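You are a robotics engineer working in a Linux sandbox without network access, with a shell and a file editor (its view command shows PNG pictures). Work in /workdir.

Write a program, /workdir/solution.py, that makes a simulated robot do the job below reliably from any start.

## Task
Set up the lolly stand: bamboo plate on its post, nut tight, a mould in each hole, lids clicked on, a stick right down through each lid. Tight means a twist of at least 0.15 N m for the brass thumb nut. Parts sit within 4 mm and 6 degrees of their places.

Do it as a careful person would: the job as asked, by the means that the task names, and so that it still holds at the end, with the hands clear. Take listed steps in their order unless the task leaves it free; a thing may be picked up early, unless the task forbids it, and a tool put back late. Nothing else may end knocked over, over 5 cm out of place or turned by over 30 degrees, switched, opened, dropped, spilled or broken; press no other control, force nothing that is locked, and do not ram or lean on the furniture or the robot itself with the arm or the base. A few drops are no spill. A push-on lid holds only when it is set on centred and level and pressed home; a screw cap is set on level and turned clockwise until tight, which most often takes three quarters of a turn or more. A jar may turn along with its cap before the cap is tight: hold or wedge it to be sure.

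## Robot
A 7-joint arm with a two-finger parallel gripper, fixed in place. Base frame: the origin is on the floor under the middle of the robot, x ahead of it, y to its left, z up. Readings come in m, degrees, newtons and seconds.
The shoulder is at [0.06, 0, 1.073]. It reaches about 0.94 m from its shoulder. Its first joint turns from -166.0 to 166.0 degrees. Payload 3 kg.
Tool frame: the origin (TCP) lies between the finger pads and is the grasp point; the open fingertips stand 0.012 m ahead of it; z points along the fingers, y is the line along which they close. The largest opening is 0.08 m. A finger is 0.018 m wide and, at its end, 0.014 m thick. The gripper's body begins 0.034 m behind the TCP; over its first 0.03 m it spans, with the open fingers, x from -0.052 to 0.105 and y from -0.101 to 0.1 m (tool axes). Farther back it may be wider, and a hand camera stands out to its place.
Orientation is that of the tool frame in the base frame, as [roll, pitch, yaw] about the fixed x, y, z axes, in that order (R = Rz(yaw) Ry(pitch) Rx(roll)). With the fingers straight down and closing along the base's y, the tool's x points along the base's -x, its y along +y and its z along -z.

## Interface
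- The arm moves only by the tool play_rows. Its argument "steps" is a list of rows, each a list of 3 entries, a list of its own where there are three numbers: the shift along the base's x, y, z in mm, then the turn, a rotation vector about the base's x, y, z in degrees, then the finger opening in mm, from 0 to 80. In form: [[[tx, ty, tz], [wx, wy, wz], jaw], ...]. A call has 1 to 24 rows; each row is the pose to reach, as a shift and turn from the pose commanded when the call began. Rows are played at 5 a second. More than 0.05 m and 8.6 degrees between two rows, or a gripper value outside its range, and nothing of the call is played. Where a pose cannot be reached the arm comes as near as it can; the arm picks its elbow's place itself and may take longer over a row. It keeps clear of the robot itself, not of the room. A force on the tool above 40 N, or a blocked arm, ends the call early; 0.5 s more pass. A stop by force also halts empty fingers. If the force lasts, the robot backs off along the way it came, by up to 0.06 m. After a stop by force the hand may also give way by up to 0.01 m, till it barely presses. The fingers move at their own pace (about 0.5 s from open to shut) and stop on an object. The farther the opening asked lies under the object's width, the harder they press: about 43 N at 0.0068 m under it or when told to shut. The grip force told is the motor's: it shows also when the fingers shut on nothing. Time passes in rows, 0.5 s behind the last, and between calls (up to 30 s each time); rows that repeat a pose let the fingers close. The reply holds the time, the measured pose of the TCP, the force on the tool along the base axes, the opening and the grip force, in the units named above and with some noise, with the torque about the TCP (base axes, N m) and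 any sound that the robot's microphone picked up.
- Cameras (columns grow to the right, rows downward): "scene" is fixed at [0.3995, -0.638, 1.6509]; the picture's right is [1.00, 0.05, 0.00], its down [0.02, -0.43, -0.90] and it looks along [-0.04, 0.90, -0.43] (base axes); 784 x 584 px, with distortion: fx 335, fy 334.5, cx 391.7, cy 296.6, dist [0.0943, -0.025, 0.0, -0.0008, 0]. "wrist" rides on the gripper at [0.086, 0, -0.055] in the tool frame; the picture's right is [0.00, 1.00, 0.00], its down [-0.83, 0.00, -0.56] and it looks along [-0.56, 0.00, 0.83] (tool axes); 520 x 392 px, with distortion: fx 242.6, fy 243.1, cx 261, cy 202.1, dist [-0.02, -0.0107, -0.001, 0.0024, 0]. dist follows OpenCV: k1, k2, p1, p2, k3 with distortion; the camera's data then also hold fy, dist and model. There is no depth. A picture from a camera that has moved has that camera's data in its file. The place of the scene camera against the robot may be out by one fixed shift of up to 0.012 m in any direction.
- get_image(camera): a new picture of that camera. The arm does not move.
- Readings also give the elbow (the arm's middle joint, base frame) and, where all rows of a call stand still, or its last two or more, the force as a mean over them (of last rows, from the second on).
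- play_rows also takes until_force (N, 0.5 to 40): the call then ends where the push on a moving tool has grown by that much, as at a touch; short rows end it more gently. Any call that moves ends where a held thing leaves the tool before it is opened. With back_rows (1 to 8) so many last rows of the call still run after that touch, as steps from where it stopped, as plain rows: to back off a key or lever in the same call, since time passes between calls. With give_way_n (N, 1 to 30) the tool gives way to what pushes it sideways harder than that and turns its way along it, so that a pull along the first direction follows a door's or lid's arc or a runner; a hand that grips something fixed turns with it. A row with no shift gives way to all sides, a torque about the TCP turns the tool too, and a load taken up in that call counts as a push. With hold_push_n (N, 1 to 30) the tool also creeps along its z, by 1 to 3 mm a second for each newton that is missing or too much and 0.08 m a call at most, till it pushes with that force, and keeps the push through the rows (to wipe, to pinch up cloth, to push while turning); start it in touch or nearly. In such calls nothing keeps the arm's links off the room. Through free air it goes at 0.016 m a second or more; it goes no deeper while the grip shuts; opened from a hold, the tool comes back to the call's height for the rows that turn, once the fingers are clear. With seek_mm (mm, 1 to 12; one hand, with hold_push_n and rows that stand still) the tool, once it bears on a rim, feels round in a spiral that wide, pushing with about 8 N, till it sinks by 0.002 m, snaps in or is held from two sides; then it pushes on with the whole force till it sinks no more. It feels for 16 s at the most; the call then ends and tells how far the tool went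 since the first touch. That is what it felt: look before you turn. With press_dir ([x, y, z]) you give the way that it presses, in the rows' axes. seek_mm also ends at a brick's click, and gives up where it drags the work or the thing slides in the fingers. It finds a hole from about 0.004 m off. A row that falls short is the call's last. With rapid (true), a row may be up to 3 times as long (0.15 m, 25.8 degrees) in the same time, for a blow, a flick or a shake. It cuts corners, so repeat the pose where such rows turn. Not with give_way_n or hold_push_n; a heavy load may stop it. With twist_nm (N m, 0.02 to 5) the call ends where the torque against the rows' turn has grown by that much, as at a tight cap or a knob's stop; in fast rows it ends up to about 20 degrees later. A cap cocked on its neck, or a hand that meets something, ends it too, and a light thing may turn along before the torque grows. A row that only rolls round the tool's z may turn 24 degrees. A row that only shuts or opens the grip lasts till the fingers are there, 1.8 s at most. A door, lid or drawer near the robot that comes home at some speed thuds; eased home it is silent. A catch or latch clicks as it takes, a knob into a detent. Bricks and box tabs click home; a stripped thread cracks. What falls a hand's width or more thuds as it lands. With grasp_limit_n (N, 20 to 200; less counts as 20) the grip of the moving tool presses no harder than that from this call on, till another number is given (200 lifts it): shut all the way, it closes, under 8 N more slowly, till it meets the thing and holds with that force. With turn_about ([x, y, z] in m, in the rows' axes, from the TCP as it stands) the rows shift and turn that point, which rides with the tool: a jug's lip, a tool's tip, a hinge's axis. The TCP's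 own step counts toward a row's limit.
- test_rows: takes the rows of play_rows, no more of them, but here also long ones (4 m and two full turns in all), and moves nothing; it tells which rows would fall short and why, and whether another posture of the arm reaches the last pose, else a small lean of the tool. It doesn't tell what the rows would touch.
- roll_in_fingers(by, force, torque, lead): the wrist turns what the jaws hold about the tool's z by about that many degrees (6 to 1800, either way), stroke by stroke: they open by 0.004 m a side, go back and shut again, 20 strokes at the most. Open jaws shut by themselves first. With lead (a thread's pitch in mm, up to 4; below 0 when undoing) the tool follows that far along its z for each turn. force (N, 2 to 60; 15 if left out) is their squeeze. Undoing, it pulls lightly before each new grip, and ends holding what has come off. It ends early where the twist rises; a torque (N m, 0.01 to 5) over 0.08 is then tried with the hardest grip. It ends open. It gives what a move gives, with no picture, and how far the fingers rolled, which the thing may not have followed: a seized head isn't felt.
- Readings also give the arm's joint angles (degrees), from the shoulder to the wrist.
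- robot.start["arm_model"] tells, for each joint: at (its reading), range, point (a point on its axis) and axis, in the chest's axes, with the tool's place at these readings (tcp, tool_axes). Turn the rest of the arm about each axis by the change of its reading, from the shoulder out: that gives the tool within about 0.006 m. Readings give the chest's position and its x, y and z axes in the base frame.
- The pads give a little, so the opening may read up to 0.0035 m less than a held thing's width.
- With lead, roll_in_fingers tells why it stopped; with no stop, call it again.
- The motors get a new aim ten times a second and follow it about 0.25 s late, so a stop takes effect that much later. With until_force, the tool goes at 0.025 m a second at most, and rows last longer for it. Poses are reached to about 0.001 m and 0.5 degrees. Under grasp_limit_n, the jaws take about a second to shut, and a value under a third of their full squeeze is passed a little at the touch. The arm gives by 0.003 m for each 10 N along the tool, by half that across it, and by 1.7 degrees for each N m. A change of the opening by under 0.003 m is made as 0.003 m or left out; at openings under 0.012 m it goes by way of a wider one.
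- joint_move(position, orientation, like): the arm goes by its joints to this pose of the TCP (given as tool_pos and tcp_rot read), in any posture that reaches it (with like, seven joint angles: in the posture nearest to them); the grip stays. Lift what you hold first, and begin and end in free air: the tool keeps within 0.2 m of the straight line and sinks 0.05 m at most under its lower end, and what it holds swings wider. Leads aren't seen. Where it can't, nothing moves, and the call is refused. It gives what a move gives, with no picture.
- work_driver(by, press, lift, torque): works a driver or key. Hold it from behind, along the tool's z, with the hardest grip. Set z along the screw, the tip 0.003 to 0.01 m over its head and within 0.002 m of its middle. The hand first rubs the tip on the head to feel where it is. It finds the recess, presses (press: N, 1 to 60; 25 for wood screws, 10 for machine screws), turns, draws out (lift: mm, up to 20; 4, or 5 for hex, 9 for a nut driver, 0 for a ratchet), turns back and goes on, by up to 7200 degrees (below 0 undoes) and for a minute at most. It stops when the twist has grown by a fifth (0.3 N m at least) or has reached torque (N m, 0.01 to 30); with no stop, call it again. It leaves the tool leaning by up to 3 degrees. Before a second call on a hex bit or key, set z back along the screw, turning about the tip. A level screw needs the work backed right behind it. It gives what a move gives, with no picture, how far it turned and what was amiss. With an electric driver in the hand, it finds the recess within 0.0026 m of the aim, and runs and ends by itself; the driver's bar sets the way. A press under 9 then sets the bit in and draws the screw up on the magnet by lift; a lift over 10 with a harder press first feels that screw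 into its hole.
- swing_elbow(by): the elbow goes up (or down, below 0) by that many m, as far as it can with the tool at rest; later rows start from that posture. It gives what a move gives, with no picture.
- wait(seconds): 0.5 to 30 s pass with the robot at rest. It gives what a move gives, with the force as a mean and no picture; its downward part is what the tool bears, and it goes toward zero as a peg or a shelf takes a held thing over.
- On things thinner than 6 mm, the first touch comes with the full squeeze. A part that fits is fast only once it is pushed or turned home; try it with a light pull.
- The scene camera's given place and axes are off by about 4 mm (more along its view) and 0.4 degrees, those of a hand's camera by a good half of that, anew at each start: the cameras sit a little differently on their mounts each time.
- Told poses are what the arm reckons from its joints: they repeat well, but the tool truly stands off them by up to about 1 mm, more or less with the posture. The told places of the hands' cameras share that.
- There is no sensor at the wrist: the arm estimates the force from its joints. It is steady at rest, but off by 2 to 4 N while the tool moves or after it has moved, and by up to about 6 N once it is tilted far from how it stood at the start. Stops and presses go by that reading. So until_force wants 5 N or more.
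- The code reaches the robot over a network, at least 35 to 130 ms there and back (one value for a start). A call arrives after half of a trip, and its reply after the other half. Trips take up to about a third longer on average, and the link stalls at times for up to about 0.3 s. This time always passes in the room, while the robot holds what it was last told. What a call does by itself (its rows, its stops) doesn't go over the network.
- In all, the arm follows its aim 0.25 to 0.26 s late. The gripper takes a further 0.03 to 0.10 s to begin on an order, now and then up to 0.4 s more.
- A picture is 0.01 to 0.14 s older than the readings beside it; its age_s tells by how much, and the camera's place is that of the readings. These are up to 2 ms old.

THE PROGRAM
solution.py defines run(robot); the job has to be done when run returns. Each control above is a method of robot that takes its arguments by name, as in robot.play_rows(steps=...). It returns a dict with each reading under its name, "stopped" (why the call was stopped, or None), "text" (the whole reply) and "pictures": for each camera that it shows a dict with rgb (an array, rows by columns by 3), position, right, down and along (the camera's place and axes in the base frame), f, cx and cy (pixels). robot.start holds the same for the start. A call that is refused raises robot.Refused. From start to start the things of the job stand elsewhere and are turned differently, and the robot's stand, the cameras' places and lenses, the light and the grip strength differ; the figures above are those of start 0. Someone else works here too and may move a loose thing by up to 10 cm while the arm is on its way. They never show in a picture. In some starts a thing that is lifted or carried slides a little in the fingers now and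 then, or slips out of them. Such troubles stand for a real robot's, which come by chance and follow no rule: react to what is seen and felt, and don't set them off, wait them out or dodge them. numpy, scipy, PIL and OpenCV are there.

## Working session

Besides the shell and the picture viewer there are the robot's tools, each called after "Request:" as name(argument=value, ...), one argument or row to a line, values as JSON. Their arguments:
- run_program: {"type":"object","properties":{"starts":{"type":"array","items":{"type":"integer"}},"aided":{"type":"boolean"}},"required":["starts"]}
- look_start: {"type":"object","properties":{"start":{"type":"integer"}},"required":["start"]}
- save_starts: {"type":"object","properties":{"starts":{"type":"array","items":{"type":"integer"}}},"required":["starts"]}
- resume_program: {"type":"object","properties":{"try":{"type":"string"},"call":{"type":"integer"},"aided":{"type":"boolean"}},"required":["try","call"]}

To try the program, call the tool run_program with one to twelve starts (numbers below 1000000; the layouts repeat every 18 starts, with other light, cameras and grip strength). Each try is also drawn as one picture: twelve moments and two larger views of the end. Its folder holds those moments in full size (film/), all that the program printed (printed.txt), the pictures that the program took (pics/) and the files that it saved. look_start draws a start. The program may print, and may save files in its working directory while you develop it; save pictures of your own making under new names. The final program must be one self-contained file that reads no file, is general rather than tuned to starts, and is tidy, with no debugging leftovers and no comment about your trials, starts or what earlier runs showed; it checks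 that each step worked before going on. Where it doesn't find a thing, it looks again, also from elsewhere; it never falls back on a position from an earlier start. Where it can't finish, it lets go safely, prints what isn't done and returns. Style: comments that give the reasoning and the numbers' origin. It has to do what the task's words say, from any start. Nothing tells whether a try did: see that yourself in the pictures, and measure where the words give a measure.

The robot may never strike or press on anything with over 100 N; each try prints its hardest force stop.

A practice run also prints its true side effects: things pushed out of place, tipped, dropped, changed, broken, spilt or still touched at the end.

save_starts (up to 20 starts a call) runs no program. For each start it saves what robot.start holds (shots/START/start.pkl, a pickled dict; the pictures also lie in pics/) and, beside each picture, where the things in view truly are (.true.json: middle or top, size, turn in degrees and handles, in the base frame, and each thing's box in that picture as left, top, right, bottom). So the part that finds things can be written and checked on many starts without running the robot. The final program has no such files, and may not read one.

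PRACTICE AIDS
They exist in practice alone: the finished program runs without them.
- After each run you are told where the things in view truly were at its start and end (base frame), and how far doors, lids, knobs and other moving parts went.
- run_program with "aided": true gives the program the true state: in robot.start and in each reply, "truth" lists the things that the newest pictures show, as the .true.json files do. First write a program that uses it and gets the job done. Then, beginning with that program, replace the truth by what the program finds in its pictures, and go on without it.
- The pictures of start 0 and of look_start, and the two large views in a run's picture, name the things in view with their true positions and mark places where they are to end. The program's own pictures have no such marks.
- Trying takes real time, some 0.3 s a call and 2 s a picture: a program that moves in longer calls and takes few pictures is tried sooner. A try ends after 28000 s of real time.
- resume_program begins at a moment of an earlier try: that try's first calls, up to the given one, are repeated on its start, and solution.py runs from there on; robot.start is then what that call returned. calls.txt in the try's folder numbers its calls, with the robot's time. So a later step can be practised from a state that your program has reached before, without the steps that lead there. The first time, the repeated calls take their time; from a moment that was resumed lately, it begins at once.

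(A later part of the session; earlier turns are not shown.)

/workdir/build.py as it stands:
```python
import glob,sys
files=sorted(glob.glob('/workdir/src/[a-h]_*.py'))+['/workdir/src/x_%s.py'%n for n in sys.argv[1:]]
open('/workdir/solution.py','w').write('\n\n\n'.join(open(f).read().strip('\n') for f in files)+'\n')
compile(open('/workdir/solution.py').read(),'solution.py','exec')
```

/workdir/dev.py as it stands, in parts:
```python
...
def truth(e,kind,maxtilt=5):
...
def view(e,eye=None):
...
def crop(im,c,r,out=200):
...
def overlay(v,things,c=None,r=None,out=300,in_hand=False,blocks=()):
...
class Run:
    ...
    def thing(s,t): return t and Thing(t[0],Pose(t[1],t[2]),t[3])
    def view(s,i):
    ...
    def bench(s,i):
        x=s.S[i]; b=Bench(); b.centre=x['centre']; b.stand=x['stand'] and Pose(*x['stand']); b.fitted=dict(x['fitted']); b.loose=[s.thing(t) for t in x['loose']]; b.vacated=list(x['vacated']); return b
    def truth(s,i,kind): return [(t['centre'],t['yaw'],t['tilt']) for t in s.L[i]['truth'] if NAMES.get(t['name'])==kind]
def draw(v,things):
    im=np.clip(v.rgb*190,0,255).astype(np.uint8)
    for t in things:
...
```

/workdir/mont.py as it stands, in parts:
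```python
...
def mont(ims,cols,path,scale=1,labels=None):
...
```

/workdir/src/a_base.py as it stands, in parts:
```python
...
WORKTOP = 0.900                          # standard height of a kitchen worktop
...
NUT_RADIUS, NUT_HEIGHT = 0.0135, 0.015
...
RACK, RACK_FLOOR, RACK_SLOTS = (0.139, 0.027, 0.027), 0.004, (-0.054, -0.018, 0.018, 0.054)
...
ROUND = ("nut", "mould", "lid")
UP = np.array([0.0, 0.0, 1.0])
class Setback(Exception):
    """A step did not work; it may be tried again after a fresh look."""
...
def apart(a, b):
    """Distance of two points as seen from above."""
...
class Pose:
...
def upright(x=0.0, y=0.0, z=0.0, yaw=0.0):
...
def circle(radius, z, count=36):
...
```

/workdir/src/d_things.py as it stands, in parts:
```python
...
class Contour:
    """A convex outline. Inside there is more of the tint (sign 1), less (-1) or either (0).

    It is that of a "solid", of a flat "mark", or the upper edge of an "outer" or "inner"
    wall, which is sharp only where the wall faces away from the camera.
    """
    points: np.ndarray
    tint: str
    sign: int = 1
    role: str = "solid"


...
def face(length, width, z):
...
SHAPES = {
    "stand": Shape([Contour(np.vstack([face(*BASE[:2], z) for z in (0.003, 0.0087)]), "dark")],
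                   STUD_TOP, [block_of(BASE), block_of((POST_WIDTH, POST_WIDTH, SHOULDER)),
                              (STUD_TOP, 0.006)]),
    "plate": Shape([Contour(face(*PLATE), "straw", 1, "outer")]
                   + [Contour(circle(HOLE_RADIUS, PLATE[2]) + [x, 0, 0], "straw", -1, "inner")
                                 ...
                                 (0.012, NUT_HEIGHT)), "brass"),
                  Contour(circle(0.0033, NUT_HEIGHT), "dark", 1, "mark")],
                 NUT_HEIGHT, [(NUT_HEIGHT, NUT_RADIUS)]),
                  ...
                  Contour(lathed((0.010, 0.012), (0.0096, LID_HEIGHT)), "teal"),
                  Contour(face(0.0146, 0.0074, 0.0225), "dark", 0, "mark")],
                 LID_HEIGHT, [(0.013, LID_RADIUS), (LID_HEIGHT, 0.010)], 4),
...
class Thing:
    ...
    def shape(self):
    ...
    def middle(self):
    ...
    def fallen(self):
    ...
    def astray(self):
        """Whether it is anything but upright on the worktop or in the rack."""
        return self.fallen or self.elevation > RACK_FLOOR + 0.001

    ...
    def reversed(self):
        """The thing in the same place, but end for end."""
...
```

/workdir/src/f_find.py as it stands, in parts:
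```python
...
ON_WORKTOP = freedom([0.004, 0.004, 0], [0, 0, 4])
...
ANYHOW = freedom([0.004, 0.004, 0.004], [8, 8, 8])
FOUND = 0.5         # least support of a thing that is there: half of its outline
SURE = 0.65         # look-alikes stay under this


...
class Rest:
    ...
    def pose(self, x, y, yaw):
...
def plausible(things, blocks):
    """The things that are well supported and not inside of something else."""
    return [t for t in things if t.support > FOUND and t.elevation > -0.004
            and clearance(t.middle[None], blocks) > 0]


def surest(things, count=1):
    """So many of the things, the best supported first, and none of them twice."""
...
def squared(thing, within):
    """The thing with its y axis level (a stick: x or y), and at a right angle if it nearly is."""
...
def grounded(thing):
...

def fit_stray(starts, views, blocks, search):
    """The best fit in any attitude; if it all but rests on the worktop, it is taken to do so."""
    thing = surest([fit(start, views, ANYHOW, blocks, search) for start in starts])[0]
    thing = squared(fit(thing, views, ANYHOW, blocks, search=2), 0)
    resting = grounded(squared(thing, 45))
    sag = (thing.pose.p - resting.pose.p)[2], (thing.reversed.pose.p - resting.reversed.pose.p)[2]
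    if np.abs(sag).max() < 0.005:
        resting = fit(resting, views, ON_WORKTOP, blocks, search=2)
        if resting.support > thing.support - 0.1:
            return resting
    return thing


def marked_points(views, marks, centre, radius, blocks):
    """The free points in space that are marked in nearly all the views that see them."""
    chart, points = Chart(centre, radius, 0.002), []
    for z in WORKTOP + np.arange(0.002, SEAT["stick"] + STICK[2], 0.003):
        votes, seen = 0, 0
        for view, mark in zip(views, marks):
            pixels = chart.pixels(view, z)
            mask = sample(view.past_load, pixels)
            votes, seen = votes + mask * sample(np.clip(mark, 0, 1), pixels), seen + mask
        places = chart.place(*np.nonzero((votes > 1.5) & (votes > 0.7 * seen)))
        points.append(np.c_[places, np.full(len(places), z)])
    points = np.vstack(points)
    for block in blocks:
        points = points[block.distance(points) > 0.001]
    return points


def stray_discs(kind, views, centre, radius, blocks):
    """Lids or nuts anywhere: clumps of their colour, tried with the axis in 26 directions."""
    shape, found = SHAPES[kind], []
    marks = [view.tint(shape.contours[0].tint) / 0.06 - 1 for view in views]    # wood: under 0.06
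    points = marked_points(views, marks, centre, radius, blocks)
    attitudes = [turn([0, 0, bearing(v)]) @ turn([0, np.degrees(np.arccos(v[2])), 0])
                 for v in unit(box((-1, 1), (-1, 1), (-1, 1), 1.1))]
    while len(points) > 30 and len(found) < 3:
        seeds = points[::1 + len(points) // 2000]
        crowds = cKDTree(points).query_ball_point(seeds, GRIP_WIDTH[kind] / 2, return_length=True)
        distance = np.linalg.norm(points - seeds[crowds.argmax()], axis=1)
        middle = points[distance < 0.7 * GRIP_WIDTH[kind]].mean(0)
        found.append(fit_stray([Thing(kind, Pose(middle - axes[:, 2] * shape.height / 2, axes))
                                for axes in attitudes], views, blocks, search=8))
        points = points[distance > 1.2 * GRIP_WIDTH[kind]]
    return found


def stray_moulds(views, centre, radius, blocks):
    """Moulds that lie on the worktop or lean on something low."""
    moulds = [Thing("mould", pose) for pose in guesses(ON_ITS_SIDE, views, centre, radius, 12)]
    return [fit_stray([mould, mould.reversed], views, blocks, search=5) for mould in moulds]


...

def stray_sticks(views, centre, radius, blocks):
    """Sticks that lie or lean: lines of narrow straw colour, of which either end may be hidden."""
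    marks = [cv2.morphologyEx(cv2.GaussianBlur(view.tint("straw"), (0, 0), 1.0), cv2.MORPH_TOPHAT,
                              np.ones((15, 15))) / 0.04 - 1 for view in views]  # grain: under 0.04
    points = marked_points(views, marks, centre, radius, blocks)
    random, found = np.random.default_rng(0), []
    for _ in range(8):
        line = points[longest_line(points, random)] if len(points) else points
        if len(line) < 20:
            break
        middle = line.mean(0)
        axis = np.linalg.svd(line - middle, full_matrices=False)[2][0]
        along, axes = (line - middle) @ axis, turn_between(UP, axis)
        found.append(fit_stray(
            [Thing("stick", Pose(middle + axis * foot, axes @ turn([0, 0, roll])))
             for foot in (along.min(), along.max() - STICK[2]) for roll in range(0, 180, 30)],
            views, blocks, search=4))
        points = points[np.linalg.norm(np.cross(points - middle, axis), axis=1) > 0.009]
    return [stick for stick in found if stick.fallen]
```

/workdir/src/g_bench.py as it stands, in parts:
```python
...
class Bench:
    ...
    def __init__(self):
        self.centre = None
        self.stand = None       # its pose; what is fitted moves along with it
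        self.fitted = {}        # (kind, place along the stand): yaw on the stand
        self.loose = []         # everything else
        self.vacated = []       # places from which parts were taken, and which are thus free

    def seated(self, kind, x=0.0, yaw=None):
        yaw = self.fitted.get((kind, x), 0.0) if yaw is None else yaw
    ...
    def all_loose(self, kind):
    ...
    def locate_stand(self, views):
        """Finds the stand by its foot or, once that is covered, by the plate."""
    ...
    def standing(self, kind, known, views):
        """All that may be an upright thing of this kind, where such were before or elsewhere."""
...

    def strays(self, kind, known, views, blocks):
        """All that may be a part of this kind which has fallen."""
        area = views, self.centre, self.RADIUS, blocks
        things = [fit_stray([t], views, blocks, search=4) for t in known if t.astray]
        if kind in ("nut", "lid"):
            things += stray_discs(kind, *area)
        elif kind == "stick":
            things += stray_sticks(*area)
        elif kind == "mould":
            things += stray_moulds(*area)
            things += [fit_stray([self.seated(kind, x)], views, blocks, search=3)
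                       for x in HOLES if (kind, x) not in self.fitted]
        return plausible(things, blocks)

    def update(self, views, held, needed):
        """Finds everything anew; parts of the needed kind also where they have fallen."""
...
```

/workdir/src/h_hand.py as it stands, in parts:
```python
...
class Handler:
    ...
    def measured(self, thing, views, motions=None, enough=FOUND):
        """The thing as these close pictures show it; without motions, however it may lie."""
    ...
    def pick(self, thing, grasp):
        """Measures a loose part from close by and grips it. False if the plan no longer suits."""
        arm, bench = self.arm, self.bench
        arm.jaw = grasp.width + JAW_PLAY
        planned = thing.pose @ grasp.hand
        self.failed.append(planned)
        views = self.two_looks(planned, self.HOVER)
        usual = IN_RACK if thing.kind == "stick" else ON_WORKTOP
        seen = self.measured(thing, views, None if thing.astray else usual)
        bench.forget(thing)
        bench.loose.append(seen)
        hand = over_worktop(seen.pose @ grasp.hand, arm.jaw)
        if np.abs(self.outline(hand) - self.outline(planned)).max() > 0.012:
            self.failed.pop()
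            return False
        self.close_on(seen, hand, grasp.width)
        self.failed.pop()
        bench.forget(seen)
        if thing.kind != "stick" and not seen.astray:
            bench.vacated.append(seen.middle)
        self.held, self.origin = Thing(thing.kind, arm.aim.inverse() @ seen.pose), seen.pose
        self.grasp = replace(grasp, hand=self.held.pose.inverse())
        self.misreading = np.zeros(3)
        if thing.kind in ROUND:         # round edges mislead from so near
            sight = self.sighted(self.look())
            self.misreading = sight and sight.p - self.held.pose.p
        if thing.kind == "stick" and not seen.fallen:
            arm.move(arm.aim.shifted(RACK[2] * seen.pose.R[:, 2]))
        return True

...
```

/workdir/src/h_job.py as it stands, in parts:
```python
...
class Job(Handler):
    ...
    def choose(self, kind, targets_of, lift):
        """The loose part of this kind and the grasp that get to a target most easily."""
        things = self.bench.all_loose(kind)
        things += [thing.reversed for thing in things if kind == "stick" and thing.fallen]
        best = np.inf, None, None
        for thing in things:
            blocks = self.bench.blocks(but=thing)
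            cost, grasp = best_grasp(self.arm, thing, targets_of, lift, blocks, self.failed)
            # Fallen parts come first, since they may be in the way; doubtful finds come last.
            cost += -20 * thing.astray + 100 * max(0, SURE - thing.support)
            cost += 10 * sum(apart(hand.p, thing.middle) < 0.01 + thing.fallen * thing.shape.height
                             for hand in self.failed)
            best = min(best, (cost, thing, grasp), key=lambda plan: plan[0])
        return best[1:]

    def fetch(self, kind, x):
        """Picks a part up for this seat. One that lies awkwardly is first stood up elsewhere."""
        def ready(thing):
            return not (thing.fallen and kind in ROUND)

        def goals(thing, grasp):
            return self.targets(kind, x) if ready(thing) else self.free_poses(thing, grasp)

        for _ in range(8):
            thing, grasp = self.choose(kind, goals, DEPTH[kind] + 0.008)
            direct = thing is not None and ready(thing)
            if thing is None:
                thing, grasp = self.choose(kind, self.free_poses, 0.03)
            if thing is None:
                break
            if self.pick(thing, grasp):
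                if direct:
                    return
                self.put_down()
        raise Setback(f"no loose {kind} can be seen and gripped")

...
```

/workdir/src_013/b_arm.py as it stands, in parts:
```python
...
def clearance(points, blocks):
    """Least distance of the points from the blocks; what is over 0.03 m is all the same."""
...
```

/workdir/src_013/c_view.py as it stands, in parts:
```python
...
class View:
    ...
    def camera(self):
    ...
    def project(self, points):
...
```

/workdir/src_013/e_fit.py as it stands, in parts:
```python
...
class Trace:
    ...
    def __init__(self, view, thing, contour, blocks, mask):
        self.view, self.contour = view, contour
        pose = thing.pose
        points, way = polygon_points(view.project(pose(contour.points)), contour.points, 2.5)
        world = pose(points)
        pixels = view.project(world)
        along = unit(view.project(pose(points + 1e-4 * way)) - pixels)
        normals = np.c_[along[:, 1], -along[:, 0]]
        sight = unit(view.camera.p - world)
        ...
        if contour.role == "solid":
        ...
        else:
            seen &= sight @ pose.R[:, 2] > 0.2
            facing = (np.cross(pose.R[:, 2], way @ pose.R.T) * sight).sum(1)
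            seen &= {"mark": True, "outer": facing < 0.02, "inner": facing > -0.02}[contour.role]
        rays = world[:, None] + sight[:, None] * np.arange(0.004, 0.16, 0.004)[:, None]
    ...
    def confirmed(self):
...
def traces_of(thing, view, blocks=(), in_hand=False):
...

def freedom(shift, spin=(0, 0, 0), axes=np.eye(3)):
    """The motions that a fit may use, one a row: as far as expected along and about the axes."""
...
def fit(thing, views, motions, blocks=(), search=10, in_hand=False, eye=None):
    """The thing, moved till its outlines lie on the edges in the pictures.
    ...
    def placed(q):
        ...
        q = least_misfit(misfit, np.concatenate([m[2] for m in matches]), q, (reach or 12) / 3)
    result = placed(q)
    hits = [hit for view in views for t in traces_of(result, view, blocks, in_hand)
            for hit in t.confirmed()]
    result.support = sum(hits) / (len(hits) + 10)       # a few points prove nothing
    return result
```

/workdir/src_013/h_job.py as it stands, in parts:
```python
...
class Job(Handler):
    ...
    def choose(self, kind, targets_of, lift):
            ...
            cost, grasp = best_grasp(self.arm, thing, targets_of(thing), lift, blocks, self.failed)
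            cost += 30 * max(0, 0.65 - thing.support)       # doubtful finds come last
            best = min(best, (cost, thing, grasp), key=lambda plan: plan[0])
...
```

```bash
cd /workdir && python - <<'E'
def sub(f,a,b):
    s=open(f).read(); assert s.count(a)==1,(f,a,s.count(a)); open(f,'w').write(s.replace(a,b))
sub('src/d_things.py','self.elevation > RACK_FLOOR + 0.001','self.pose.p[2] > WORKTOP + RACK_FLOOR + 0.001')
sub('src/f_find.py','if stick.fallen]','if stick.fallen and stick.reversed.fallen]')
E
python build.py log drop
cat > t19.py <<'E'
from dev import *
cv2.setNumThreads(1)
ims=[];lab=[]
for d,i0 in [('013_3',47),('013_3',60),('013_15',54),('013_15',74),('013_10',9),('013_5',6)]:
    R=Run(d); V=[R.view(i) for i in range(i0,i0+8)]; b=R.bench(i0); b.update(V,None,'mould')
    print(d,[(np.round(x[0],2).tolist(),x[2]) for x in max((R.truth(i,'mould') for i in range(i0,i0+8)),key=len)])
    for t in b.all_loose('mould'):
        if t.astray or t.support<.68:
            vs=sorted(V,key=lambda v:-sum(len(k.points) for k in traces_of(t,v)))[:2]
            print(' ',t.middle,t.support,[sum(len(k.points) for k in traces_of(t,v)) for v in V])
            for v in vs:
                ims.append(overlay(v,[t],c=v.project(t.middle),r=60,out=200)); lab.append('%s %.2f'%(d,t.support))
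mont(ims,6,'v/m.png',1,lab)
E
OMP_NUM_THREADS=1 python t19.py
```

```text
013_3 [([0.68, -0.07, 0.95], 0), ([0.62, 0.18, 0.92], 90), ([0.79, 0.06, 0.94], 0), ([0.71, 0.24, 0.94], 0)]
  [0.62 0.18 0.92] 0.8146453089244852 [27, 76, 63, 70, 71, 92, 28, 0]
  [ 0.97 -0.36  0.92] 0.6818181818181818 [0, 21, 0, 0, 0, 25, 0, 32]
013_3 [([0.68, -0.07, 0.95], 0), ([0.62, 0.18, 0.92], 90), ([0.8, 0.06, 0.94], 0), ([0.71, 0.24, 0.94], 0)]
  [0.62 0.17 0.92] 0.691131498470948 [0, 73, 58, 91, 74, 21, 0, 0]
  [0.82 0.28 0.92] 0.6144200626959248 [0, 63, 49, 54, 61, 82, 0, 0]
013_15 [([0.47, 0.49, 0.95], 0), ([0.11, 0.64, 0.92], 90), ([0.32, 0.75, 0.94], 0), ([0.11, 0.72, 0.94], 0)]
  [0.49 0.22 0.94] 0.6548672566371682 [79, 26, 0, 0, 0, 0, 0, 15]
013_15 [([0.47, 0.49, 0.95], 0), ([0.11, 0.64, 0.92], 90), ([0.32, 0.75, 0.94], 0), ([0.44, 0.52, 0.95], 0)]
  [0.11 0.64 0.92] 0.8841463414634146 [0, 98, 73, 68, 79, 0, 0, 0]
  [0.74 0.5  0.92] 0.62 [11, 14, 14, 0, 21, 16, 53, 61]
013_10 [([0.21, 0.64, 0.94], 0), ([0.22, 0.82, 0.94], 0), ([0.24, 0.75, 0.94], 0), ([0.11, 0.86, 0.94], 0)]
  [0.74 0.57 0.92] 0.6766169154228856 [36, 21, 0, 0, 0, 59, 39, 36]
  [0.11 0.86 0.94] 0.562992125984252 [0, 77, 29, 74, 17, 47, 0, 0]
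013_5 [([0.3, 0.69, 0.94], 0), ([0.19, 0.81, 0.94], 0), ([0.25, 0.74, 0.94], 0), ([0.4, 0.81, 0.94], 0)]
  [0.19 0.81 0.94] 0.652317880794702 [0, 58, 73, 76, 49, 36, 0, 0]
```

View /workdir/v/m.png

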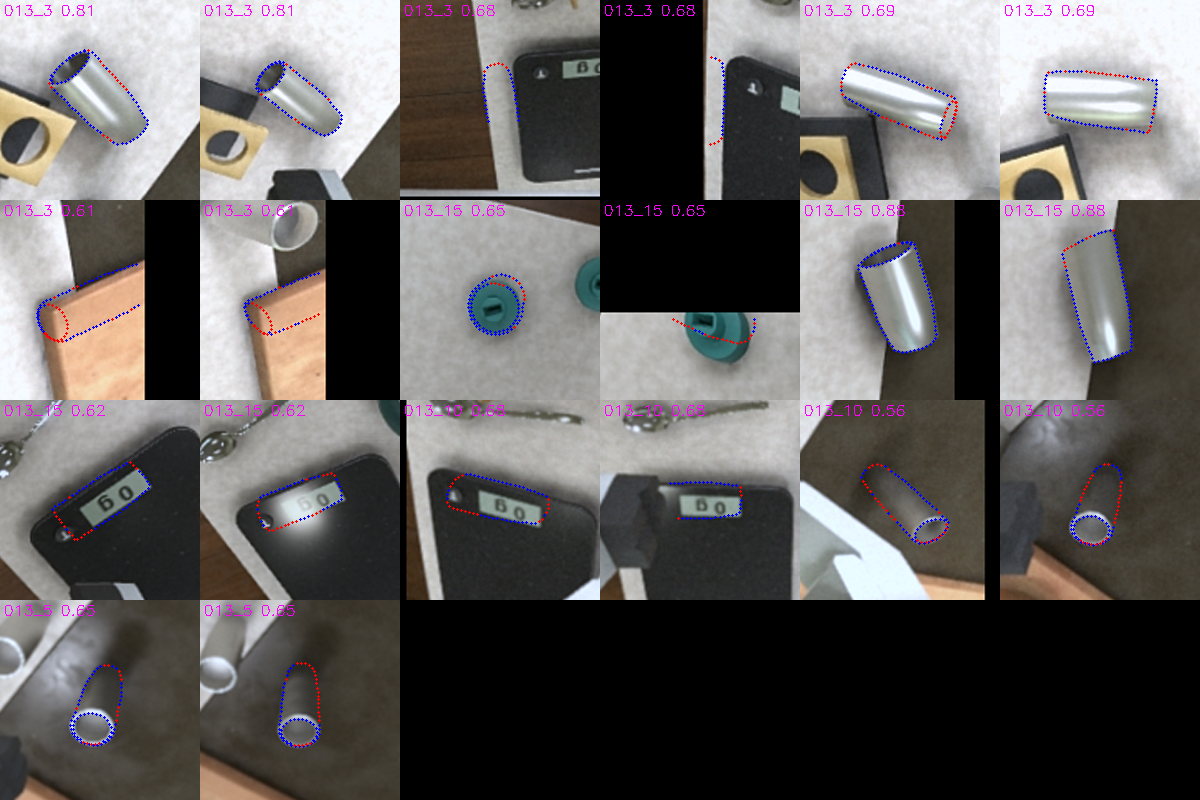

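```bash
cd /workdir && python - <<'E'
def sub(f,a,b):
    s=open(f).read(); assert s.count(a)==1,(f,a,s.count(a)); open(f,'w').write(s.replace(a,b))
sub('src/e_fit.py','''    result = placed(q)
    hits = [hit for view in views for t in traces_of(result, view, blocks, in_hand)
            for hit in t.confirmed()]
    result.support = sum(hits) / (len(hits) + 10)       # a few points prove nothing
    return result''','''    result = placed(q)
    return replace(result, support=support(result, views, blocks, in_hand))''')
sub('src/e_fit.py','''def freedom(''','''def support(thing, views, blocks=(), in_hand=False):
    """The share of the thing's visible outline that the pictures show."""
    hits = [hit for view in views for trace in traces_of(thing, view, blocks, in_hand)
            for hit in trace.confirmed()]
    return sum(hits) / (len(hits) + 10)         # a few points prove nothing


def freedom(''')
sub('src/f_find.py','''            and clearance(t.middle[None], blocks) > 0]''','''            and clearance(np.array([t.middle if t.fallen else t.pose(0.005 * UP)]), blocks) > 0]''')
sub('src/f_find.py','len(found) < 3','len(found) < shape.count + 2')
sub('src/f_find.py','for _ in range(8):','for _ in range(10):')
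sub('src/f_find.py','SURE = 0.65         # look-alikes stay under this\n','')
sub('src/h_job.py','max(0, SURE - thing.support)','max(0, 0.65 - thing.support)')
f='src/g_bench.py'
s=open(f).read()
s=s.replace('''which are thus free
''','''which are thus free
        self.first_views = None
''')
s=s[:s.index('    def strays(')]+'''    def strays(self, kind, known, views):
        """All that may be a fallen part of this kind. What the first views show is clutter."""
        blocks = self.blocks()
        things = [fit_stray([t], views, blocks, search=4) for t in known if t.astray]
        if kind != "plate":
            search = {"mould": stray_moulds, "stick": stray_sticks}.get(kind, stray_discs)
            things += search(kind, views, self.centre, self.RADIUS, blocks)
        things = plausible(things, blocks)
        if kind == "mould":     # it may have dropped into another hole
            things += [fit(self.seated(kind, x), views, ON_WORKTOP, blocks, search=3)
                       for x in HOLES if (kind, x) not in self.fitted]
        return [t for t in things
                if t.astray and t.support > max(FOUND, 1.6 * support(t, self.first_views, blocks))]

    def update(self, views, held, needed):
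        """Finds everything anew; parts of the needed kind also where they have fallen."""
        before, self.loose = self.loose, []
        stand_found = self.locate_stand(views)
        used = [kind for kind, _ in self.fitted] + ([held.kind] if held else [])
        for kind in ("plate", "rack", "lid", "nut", "mould", "stick", "glass"):
            wanted = SHAPES[kind].count - used.count(kind)
            if wanted:
                known = [thing for thing in before if thing.kind == kind]
                things = surest(self.standing(kind, known, views), wanted)
                if kind == needed and self.first_views:
                    things = surest(things + self.strays(kind, known, views), wanted + 2)
                self.loose += things
        self.first_views = self.first_views or views
        if not stand_found:
            raise Setback("the stand is not to be seen")
'''
open(f,'w').write(s)
sub('src/f_find.py','def stray_moulds(views,','def stray_moulds(kind, views,')
sub('src/f_find.py','[Thing("mould", pose) for pose','[Thing(kind, pose) for pose')
sub('src/f_find.py','def stray_sticks(views,','def stray_sticks(kind, views,')
sub('src/f_find.py','[Thing("stick", Pose(middle','[Thing(kind, Pose(middle')
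s=open('dev.py').read()
s=s.replace("b.vacated=list(x['vacated']); return b","b.vacated=list(x['vacated'])\n        F=[k for k,e in enumerate(s.L) if e['tag'].endswith('survey')][:8]\n        if i>F[-1]: b.first_views=[s.view(k) for k in F]\n        return b")
open('dev.py','w').write(s)
E
python build.py log drop
cat > t20.py <<'E'
from dev import *
cv2.setNumThreads(1)
for d in sys.argv[1:]:
    R=Run(d); I=[i for i,e in enumerate(R.L) if 'pick>two_looks' in e['tag']][::2]; o=[]
    for i in I:
        b=R.bench(i); V=[R.view(i),R.view(i+1)]
        th=min([t for t in b.loose if t.kind!='glass'],key=lambda t:apart(t.middle,V[1].hand.p))
        if th.kind not in ROUND or th.fallen: continue
        B=b.blocks(but=th); a=fit(th,V,ON_WORKTOP,B,14); r=fit_stray([th.reversed],V,B,14); s=fit_stray([th,th.reversed],V,B,14)
        o.append('%s %.2f/%.2f/r%.2f%s'%(th.kind[0],a.support,s.support,r.support,' ASTRAY %.0f@%.0f'%(s.pose.lean,1000*s.elevation) if s.astray or s.pose.lean>.1 else ''))
    print(d,' '.join(o))
E
export OMP_NUM_THREADS=1; python t18.py 013_3 013_15 > o0.txt 2>&1 & python t20.py 013_1 013_2 013_3 013_5 013_6 013_10 013_15 013_17 > o1.txt 2>&1; wait; sed 's/|sti[^|]*//g' o0.txt; cat o1.txt
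```

```text
013_3 6 plate 12s prllllnmmmmssssgggg 
013_3 47 mould 13s rllllmmmmssssgggg mouF90@0 0.81 e1 t90|mouF87@4 0.68 e410
013_3 60 mould 13s rllllmmmssssgggg mouF90@0 0.69 e1 t90
013_3 88 mould 13s rllllmssssgggg mouF90@0 0.81 e1 t90
013_3 98 mould 13s rllllmmssssgggg mouF90@0 0.85 e1 t90|mouF88@4 0.71 e412
013_3 110 mould 14s rllllmssssgggg mouF90@0 0.80 e1 t90
013_3 125 mould 14s rllllssssgggg 
013_3 137 mould 14s rllllmmssssgggg mouF87@5 0.67 e0|mouF89@5 0.61 e0
013_15 6 plate 11s prllllnmmmmssssggg sti 0.68 e1 t1
013_15 54 mould 14s rllllmmmssssgggg mouF90@0 0.84 e1 t90
013_15 74 mould 15s rllllmmssssggg mouF90@0 0.88 e1 t90
013_15 114 lid 33s rlllssssgg lidF180@0 0.97 e1 t180
013_15 141 lid 36s rlssssgggg lidF180@0 0.96 e1 t180
013_15 151 lid 37s rlssssgg lidF180@0 0.96 e1 t180
013_15 161 lid 34s rlssssgg lidF180@0 0.97 e1 t180
013_15 171 lid 35s rlssssgggg lidF180@0 0.96 e1 t180
013_15 181 lid 36s rlssssggg lidF180@0 0.96 e1 t180
013_1 n 0.85/0.88/r0.87 m 0.83/0.83/r0.70 m 0.84/0.85/r0.66 m 0.74/0.74/r0.65 m 0.91/0.91/r0.69 l 0.95/0.91/r0.94 l 0.95/0.94/r0.94 ASTRAY 0@-0 l 0.95/0.95/r0.94 ASTRAY 0@-0 l 0.95/0.95/r0.94
013_2 n 0.90/0.93/r0.83 m 0.80/0.80/r0.61 m 0.77/0.79/r0.61 m 0.79/0.78/r0.67 m 0.83/0.83/r0.62 l 0.94/0.94/r0.94 ASTRAY 179@-11 l 0.94/0.94/r0.94 ASTRAY 0@-0 l 0.95/0.94/r0.94 ASTRAY 0@-1 l 0.94/0.92/r0.94
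013_3 n 0.90/0.90/r0.87 m 0.90/0.90/r0.68 m 0.89/0.88/r0.73 m 0.75/0.74/r0.65 m 0.85/0.86/r0.67 m 0.83/0.83/r0.72 m 0.42/0.85/r0.85 ASTRAY 180@0
013_5 n 0.91/0.91/r0.90 m 0.66/0.66/r0.56 m 0.71/0.71/r0.64 m 0.88/0.87/r0.83 m 0.67/0.68/r0.49 l 0.94/0.94/r0.94 ASTRAY 0@-1 l 0.95/0.95/r0.94 ASTRAY 0@-0 l 0.94/0.94/r0.94 ASTRAY 179@-11 l 0.94/0.94/r0.94 ASTRAY 179@-11
013_6 n 0.92/0.92/r0.91 m 0.86/0.87/r0.71 m 0.86/0.86/r0.56 m 0.87/0.86/r0.62 m 0.83/0.84/r0.70 l 0.95/0.95/r0.94 ASTRAY 0@-0 l 0.95/0.95/r0.94 ASTRAY 0@0 l 0.94/0.94/r0.94 ASTRAY 0@-1 l 0.94/0.92/r0.86
013_10 n 0.91/0.91/r0.88 m 0.83/0.84/r0.67 m 0.84/0.84/r0.71 m 0.88/0.89/r0.80 m 0.94/0.94/r0.84 l 0.94/0.94/r0.94 l 0.94/0.95/r0.94 ASTRAY 0@0 l 0.95/0.94/r0.94 ASTRAY 1@0 l 0.94/0.94/r0.94 ASTRAY 0@-0 l 0.94/0.93/r0.94 ASTRAY 1@0
013_15 n 0.90/0.90/r0.89 m 0.80/0.80/r0.72 m 0.75/0.75/r0.57 m 0.84/0.85/r0.70 m 0.20/0.29/r0.29 ASTRAY 180@0 m 0.91/0.91/r0.72 m 0.85/0.85/r0.62 l 0.95/0.94/r0.94 ASTRAY 0@0 l 0.94/0.94/r0.94 l 0.94/0.95/r0.94 l 0.94/0.94/r0.87 ASTRAY 0@-0
013_17 n 0.86/0.88/r0.88 ASTRAY 180@0 m 0.84/0.83/r0.71 m 0.87/0.87/r0.68 m 0.81/0.80/r0.71 m 0.91/0.92/r0.73 l 0.95/0.95/r0.94 l 0.94/0.94/r0.94 ASTRAY 0@-0 l 0.95/0.94/r0.94 l 0.93/0.94/r0.94 ASTRAY 0@-0
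```

```bash
cd /workdir && cat > t21.py <<'E'
from dev import *
cv2.setNumThreads(1)
ims=[];lab=[]
R=Run('013_15')
c=[]
for i in range(114,len(R.L)):
    for p,yaw,tilt in R.truth(i,'lid'):
        if tilt>170:
            v=R.view(i); u=v.project(np.array(p))
            if 40<u[0]<480 and 40<u[1]<300: c.append((np.linalg.norm(v.camera.p-p),i,p,yaw))
for dist,i,p,yaw in sorted(c)[:12:3]:
    v=R.view(i); t=Thing('lid',upright(*p[:2],WORKTOP,yaw)).reversed
    ims.append(crop(v.rgb*190,v.project(np.array(p)),7.5/dist,300)[0]); lab.append('%d %.2f'%(i,dist))
for d,kind in (('013_1','lid'),('013_1','nut'),('013_17','nut'),('013_5','lid')):
    R=Run(d); I=[i for i,e in enumerate(R.L) if 'pick>two_looks' in e['tag']]; n=0
    for i in I:
        v=R.view(i); th=min([t for t in R.bench(i).loose if t.kind!='glass'],key=lambda t:apart(t.middle,R.view(I[I.index(i)//2*2+1]).hand.p))
        if th.kind==kind and n<2:
            n+=1; ims.append(crop(v.rgb*190,v.project(th.middle),55 if kind=='lid' else 36,300)[0]); lab.append(d)
mont(ims,4,'v/m.png',1,lab)
E
OMP_NUM_THREADS=1 python t21.py
```

```text
(no output)
```

View /workdir/v/m.png

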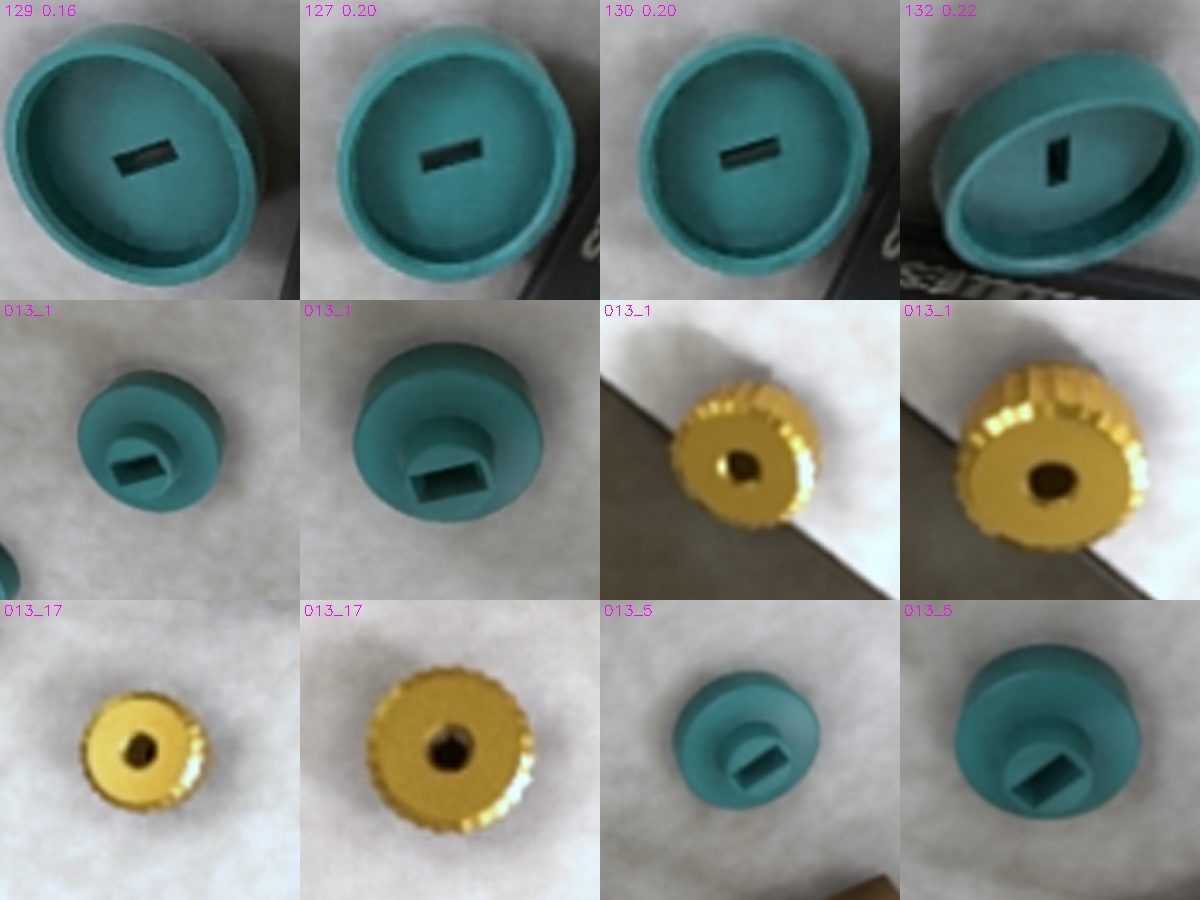

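```bash
cd /workdir && python - <<'E'
def sub(f,a,b):
    s=open(f).read(); assert s.count(a)==1,(f,a,s.count(a)); open(f,'w').write(s.replace(a,b))
sub('src/d_things.py','''    It is that of a "solid", of a flat "mark", or the upper edge of an "outer" or "inner"
    wall, which is sharp only where the wall faces away from the camera.''','''    It is that of a "solid", of a flat mark on the "top" or "bottom", or the upper edge of an
    "outer" or "inner" wall, which is sharp only where the wall faces away from the camera.''')
s=open('src/d_things.py').read().replace('"mark"','"top"'); open('src/d_things.py','w').write(s)
sub('src/d_things.py','''                  Contour(circle(0.0033, NUT_HEIGHT)''','''                  Contour(circle(0.008, 0), "dark", 0, "bottom"),
                  Contour(circle(0.0033, NUT_HEIGHT)''')
sub('src/d_things.py','''                  Contour(face(0.0146,''','''                  Contour(circle(0.0178, 0), "dark", 1, "bottom"),
                  Contour(face(0.0146,''')
sub('src/e_fit.py','''            seen &= sight @ pose.R[:, 2] > 0.2
''','''            seen &= sight @ pose.R[:, 2] * (-1 if contour.role == "bottom" else 1) > 0.2
''')
sub('src/e_fit.py','''{"mark": True, "outer": facing < 0.02, "inner": facing > -0.02}[contour.role]''','''{"outer": facing < 0.02, "inner": facing > -0.02}.get(contour.role, True)''')
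sub('src/e_fit.py','''def support(thing, views, blocks=(), in_hand=False):
    """The share of the thing's visible outline that the pictures show."""''','''def support(thing, views, blocks=(), in_hand=False, presumed=0.0):
    """The share of the thing's visible outline that the pictures show."""''')
sub('src/e_fit.py','sum(hits) / (len(hits) + 10)         # a few','(sum(hits) + 10 * presumed) / (len(hits) + 10)       # a few')
sub('src/g_bench.py','''        return [t for t in things
                if t.astray and t.support > max(FOUND, 1.6 * support(t, self.first_views, blocks))]''','''        return [t for t in things if t.astray and t.support > FOUND
                and support(t, self.first_views, blocks, presumed=0.5) < 0.6 * t.support]''')
s=open('src/f_find.py').read()
a=s.index('def fit_stray'); b=s.index('def marked_points')
s=s[:a]+'''def fit_stray(starts, views, blocks, search):
    """The best fit in any attitude; if it all but rests on the worktop, it is taken to do so."""
    thing = max((fit(start, views, ANYHOW, blocks, search) for start in starts),
                key=lambda t: t.support + 30 * min(0, t.elevation + 0.001))     # nothing sinks in
    thing = fit(thing, views, ANYHOW, blocks, search=2)
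    resting = grounded(squared(thing, 45))
    ends = np.outer([0, thing.shape.height], UP)
    if np.abs(thing.pose(ends) - resting.pose(ends))[:, 2].max() < 0.005:
        resting = fit(resting, views, ON_WORKTOP, blocks, search=2)
        if resting.support > thing.support - 0.1:
            return resting
    return squared(thing, 0)


'''+s[b:]
open('src/f_find.py','w').write(s)
sub('src/h_hand.py','''        seen = self.measured(thing, views, None if thing.astray else usual)
''','''        unsure = thing.astray or thing.kind == "nut"    # from afar its two faces look alike
        seen = self.measured(thing, views, None if unsure else usual)
''')
E
python build.py log drop; export OMP_NUM_THREADS=1; sed -i "s/if th.kind not in ROUND or/if th.kind not in ('nut','lid') or/" t20.py;  python t20.py 013_1 013_2 013_3 013_5 013_6 013_10 013_15 013_17
```

```text
013_1 n 0.85/0.88/r0.64 l 0.95/0.91/r0.55 l 0.95/0.95/r0.61 l 0.95/0.95/r0.61 ASTRAY 0@-0 l 0.95/0.95/r0.65
013_2 n 0.90/0.93/r0.80 l 0.94/0.93/r0.57 ASTRAY 0@-0 l 0.94/0.94/r0.61 ASTRAY 0@-0 l 0.95/0.94/r0.62 ASTRAY 0@-1 l 0.94/0.92/r0.57
013_3 n 0.90/0.90/r0.78
013_5 n 0.91/0.91/r0.77 l 0.94/0.94/r0.65 ASTRAY 0@-1 l 0.95/0.95/r0.66 ASTRAY 0@-0 l 0.94/0.93/r0.68 l 0.94/0.92/r0.68
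013_6 n 0.92/0.92/r0.82 l 0.95/0.95/r0.60 ASTRAY 0@-0 l 0.95/0.95/r0.59 ASTRAY 0@0 l 0.94/0.94/r0.57 ASTRAY 0@-1 l 0.94/0.92/r0.73
013_10 n 0.91/0.91/r0.79 l 0.94/0.94/r0.63 l 0.94/0.95/r0.61 ASTRAY 0@0 l 0.95/0.94/r0.62 ASTRAY 1@0 l 0.94/0.94/r0.60 ASTRAY 0@-0 l 0.94/0.93/r0.58 ASTRAY 1@0
013_15 n 0.90/0.90/r0.63 l 0.95/0.94/r0.59 ASTRAY 0@0 l 0.94/0.94/r0.59 l 0.94/0.95/r0.58 l 0.94/0.94/r0.60 ASTRAY 0@-0
013_17 n 0.86/0.87/r0.72 l 0.95/0.95/r0.57 l 0.94/0.94/r0.59 ASTRAY 0@-0 l 0.95/0.94/r0.56 l 0.93/0.94/r0.59 ASTRAY 0@-0
```

Request:
run_program(
  starts=[0,4,7,8],
  aided=true,
)

```text
start 0: the program ran to its end; ended at 1112 s after 637 calls; force stops 0; side effects: none; picture: runs/014_start0/film.png
truly, at the start (base frame, m): lolly stand middle [0.493, 0.485, 0.933], turned -44.0 degrees; bamboo plate middle [0.427, 0.414, 0.904], turned -49.0 degrees; lolly mould middle [0.25, 0.513, 0.939], turned -85.0 degrees; lolly stick middle [0.748, 0.32, 0.967], turned 45.0 degrees; lolly mould middle [0.274, 0.661, 0.939], turned -71.0 degrees; lolly stick middle [0.724, 0.344, 0.967], turned 45.0 degrees; lolly mould middle [0.38, 0.614, 0.939], turned -54.0 degrees; lolly stick middle [0.697, 0.371, 0.967], turned 45.0 degrees; lolly mould middle [0.408, 0.694, 0.939], turned -12.0 degrees; lolly stick middle [0.671, 0.397, 0.967], turned 45.0 degrees; brass thumb nut middle [0.303, 0.428, 0.907], turned -86.0 degrees; slotted lid middle [0.575, 0.28, 0.911], turned -50.0 degrees; slotted lid middle [0.547, 0.209, 0.911], turned -54.0 degrees; slotted lid middle [0.629, 0.349, 0.911], turned -57.0 degrees; slotted lid middle [0.643, 0.231, 0.911], turned -60.0 degrees
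truly, at the end (base frame, m): lolly stand middle [0.493, 0.485, 0.933], turned -44.0 degrees; bamboo plate middle [0.493, 0.485, 0.95], turned -43.0 degrees; lolly mould middle [0.56, 0.421, 0.949], turned -89.0 degrees; lolly stick middle [0.686, 0.584, 0.927], turned -33.0 degrees; lolly mould middle [0.424, 0.383, 0.917], turned 52.0 degrees; lolly stick middle [0.724, 0.344, 0.967], turned 45.0 degrees; lolly mould middle [0.475, 0.77, 0.917], turned 92.0 degrees; lolly stick middle [0.56, 0.422, 0.977], turned 48.0 degrees; lolly mould middle [0.523, 0.456, 0.949], turned -75.0 degrees; lolly stick middle [0.498, 0.349, 0.906], turned 157.0 degrees; brass thumb nut middle [0.493, 0.485, 0.961], turned -57.0 degrees; slotted lid middle [0.523, 0.456, 0.991], turned -134.0 degrees; slotted lid middle [0.547, 0.209, 0.911], turned -54.0 degrees; slotted lid middle [0.629, 0.349, 0.911], turned -57.0 degrees; slotted lid middle [0.56, 0.421, 0.991], turned -132.0 degrees; dried date middle [0.678, 0.528, 0.915], turned -50.0 degrees
. 0.]
Not done: mould, mould, lid, lid, stick, stick, stick

start 4: the program ran to its end; ended at 921 s after 494 calls; force stops 0; side effects: none; picture: runs/014_start4/film.png
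truly, at the start (base frame, m): lolly stand middle [0.307, 0.529, 0.933], turned -56.0 degrees; bamboo plate middle [0.258, 0.422, 0.904], turned -48.0 degrees; lolly mould middle [0.077, 0.622, 0.939], turned 75.0 degrees; lolly stick middle [0.571, 0.355, 0.967], turned 45.0 degrees; lolly mould middle [0.107, 0.701, 0.939], turned -62.0 degrees; lolly stick middle [0.548, 0.379, 0.967], turned 45.0 degrees; lolly mould middle [0.4, 0.779, 0.939], turned 128.0 degrees; lolly stick middle [0.52, 0.406, 0.967], turned 45.0 degrees; lolly mould middle [0.183, 0.723, 0.939], turned -112.0 degrees; lolly stick middle [0.495, 0.432, 0.967], turned 45.0 degrees; brass thumb nut middle [0.13, 0.545, 0.907], turned -39.0 degrees; slotted lid middle [0.384, 0.312, 0.911], turned -35.0 degrees; slotted lid middle [0.44, 0.235, 0.911], turned -22.0 degrees; slotted lid middle [0.429, 0.382, 0.911], turned -31.0 degrees; slotted lid middle [0.506, 0.301, 0.911], turned -44.0 degrees
truly, at the end (base frame, m): lolly stand middle [0.307, 0.529, 0.933], turned -56.0 degrees; bamboo plate middle [0.307, 0.529, 0.952], turned -56.0 degrees; lolly mould middle [0.358, 0.453, 0.949], turned 79.0 degrees; lolly stick middle [0.571, 0.355, 0.967], turned 45.0 degrees; lolly mould middle [0.256, 0.606, 0.949], turned 53.0 degrees; lolly stick middle [0.548, 0.379, 0.967], turned 45.0 degrees; lolly mould middle [0.283, 0.566, 0.952], turned 140.0 degrees; lolly stick middle [0.52, 0.406, 0.967], turned 45.0 degrees; lolly mould middle [0.33, 0.494, 0.949], turned -56.0 degrees; lolly stick middle [0.495, 0.432, 0.967], turned 45.0 degrees; brass thumb nut middle [0.307, 0.529, 0.967], turned -89.0 degrees; slotted lid middle [0.262, 0.477, 0.911], turned 38.0 degrees; slotted lid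 middle [0.358, 0.452, 0.992], turned 35.0 degrees; slotted lid middle [0.429, 0.382, 0.911], turned -31.0 degrees; slotted lid middle [0.506, 0.301, 0.911], turned -44.0 degrees; teaspoon middle [0.605, 0.435, 0.907], turned -37.0 degrees
ould, mould, lid, lid, lid, lid, stick, stick, stick, stick

start 7: the program ran to its end; ended at 1220 s after 721 calls; force stops 0; side effects: none; picture: runs/014_start7/film.png
truly, at the start (base frame, m): lolly stand middle [0.361, 0.551, 0.933], turned -47.0 degrees; bamboo plate middle [0.254, 0.425, 0.904], turned -41.0 degrees; lolly mould middle [0.119, 0.601, 0.939], turned -35.0 degrees; lolly stick middle [0.571, 0.356, 0.967], turned 45.0 degrees; lolly mould middle [0.084, 0.666, 0.939], turned 152.0 degrees; lolly stick middle [0.548, 0.379, 0.967], turned 45.0 degrees; lolly mould middle [0.261, 0.706, 0.939], turned 119.0 degrees; lolly stick middle [0.52, 0.406, 0.967], turned 45.0 degrees; lolly mould middle [0.153, 0.696, 0.939], turned -126.0 degrees; lolly stick middle [0.494, 0.432, 0.967], turned 45.0 degrees; brass thumb nut middle [0.187, 0.609, 0.907], turned 162.0 degrees; slotted lid middle [0.374, 0.299, 0.911], turned -41.0 degrees; slotted lid middle [0.438, 0.256, 0.911], turned -63.0 degrees; slotted lid middle [0.389, 0.402, 0.911], turned -45.0 degrees; slotted lid middle [0.462, 0.353, 0.911], turned -67.0 degrees
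truly, at the end (base frame, m): lolly stand middle [0.361, 0.55, 0.933], turned -47.0 degrees; bamboo plate middle [0.361, 0.55, 0.951], turned -47.0 degrees; lolly mould middle [0.296, 0.622, 0.952], turned 7.0 degrees; lolly stick middle [0.332, 0.581, 0.977], turned 43.0 degrees; lolly mould middle [0.333, 0.582, 0.949], turned 70.0 degrees; lolly stick middle [0.548, 0.379, 0.967], turned 45.0 degrees; lolly mould middle [0.423, 0.482, 0.949], turned 87.0 degrees; lolly stick middle [0.52, 0.406, 0.967], turned 45.0 degrees; lolly mould middle [0.2, 0.75, 0.917], turned -42.0 degrees; lolly stick middle [0.424, 0.483, 0.977], turned 45.0 degrees; brass thumb nut middle [0.361, 0.55, 0.967], turned 121.0 degrees; slotted lid middle [0.363, 0.494, 0.921], turned -138.0 degrees; slotted lid middle [0.423, 0.482, 0.991], turned -136.0 degrees; slotted lid middle [0.389, 0.402, 0.911], turned -45.0 degrees; slotted lid middle [0.333, 0.582, 0.991], turned -136.0 degrees; drinking glass middle [0.449, 0.675, 0.955], turned -45.0 degrees
1218 cpu=384
Not done: mould, mould, lid, lid, stick, stick

start 8: the program ran to its end; ended at 1041 s after 607 calls; force stops 0; side effects: lolly mould0 on the floor; picture: runs/014_start8/film.png
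truly, at the start (base frame, m): lolly stand middle [0.488, 0.48, 0.933], turned -47.0 degrees; bamboo plate middle [0.356, 0.345, 0.904], turned -43.0 degrees; lolly mould middle [0.37, 0.599, 0.939], turned 6.0 degrees; lolly stick middle [0.712, 0.285, 0.967], turned 45.0 degrees; lolly mould middle [0.188, 0.531, 0.939], turned 25.0 degrees; lolly stick middle [0.689, 0.308, 0.967], turned 45.0 degrees; lolly mould middle [0.492, 0.672, 0.939], turned 148.0 degrees; lolly stick middle [0.661, 0.336, 0.967], turned 45.0 degrees; lolly mould middle [0.239, 0.572, 0.939], turned 120.0 degrees; lolly stick middle [0.636, 0.361, 0.967], turned 45.0 degrees; brass thumb nut middle [0.231, 0.451, 0.907], turned 9.0 degrees; slotted lid middle [0.53, 0.249, 0.911], turned -30.0 degrees; slotted lid middle [0.584, 0.18, 0.911], turned -24.0 degrees; slotted lid middle [0.577, 0.312, 0.911], turned -28.0 degrees; slotted lid middle [0.635, 0.232, 0.911], turned -47.0 degrees
truly, at the end (base frame, m): lolly stand middle [0.488, 0.481, 0.933], turned -47.0 degrees; bamboo plate middle [0.488, 0.481, 0.95], turned -45.0 degrees; lolly stick middle [0.519, 0.45, 0.976], turned 46.0 degrees; lolly mould middle [0.554, 0.415, 0.949], turned 7.0 degrees; lolly stick middle [0.689, 0.308, 0.967], turned 45.0 degrees; lolly mould middle [0.518, 0.45, 0.949], turned 110.0 degrees; lolly stick middle [0.447, 0.522, 0.953], turned 47.0 degrees; lolly mould middle [0.65, 0.423, 0.917], turned -60.0 degrees; lolly stick middle [0.555, 0.416, 0.976], turned 45.0 degrees; brass thumb nut middle [0.488, 0.481, 0.967], turned 11.0 degrees; slotted lid middle [0.428, 0.352, 0.911], turned 23.0 degrees; slotted lid middle [0.554, 0.415, 0.992], turned 44.0 degrees; slotted lid middle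 [0.518, 0.45, 0.991], turned 45.0 degrees; slotted lid middle [0.474, 0.398, 0.911], turned -137.0 degrees; dried date middle [0.642, 0.493, 0.915], turned -50.0 degrees; drinking glass middle [0.59, 0.605, 0.955], turned -45.0 degrees
1040 cpu=342
Not done: mould, mould, lid, lid, stick, stick
```

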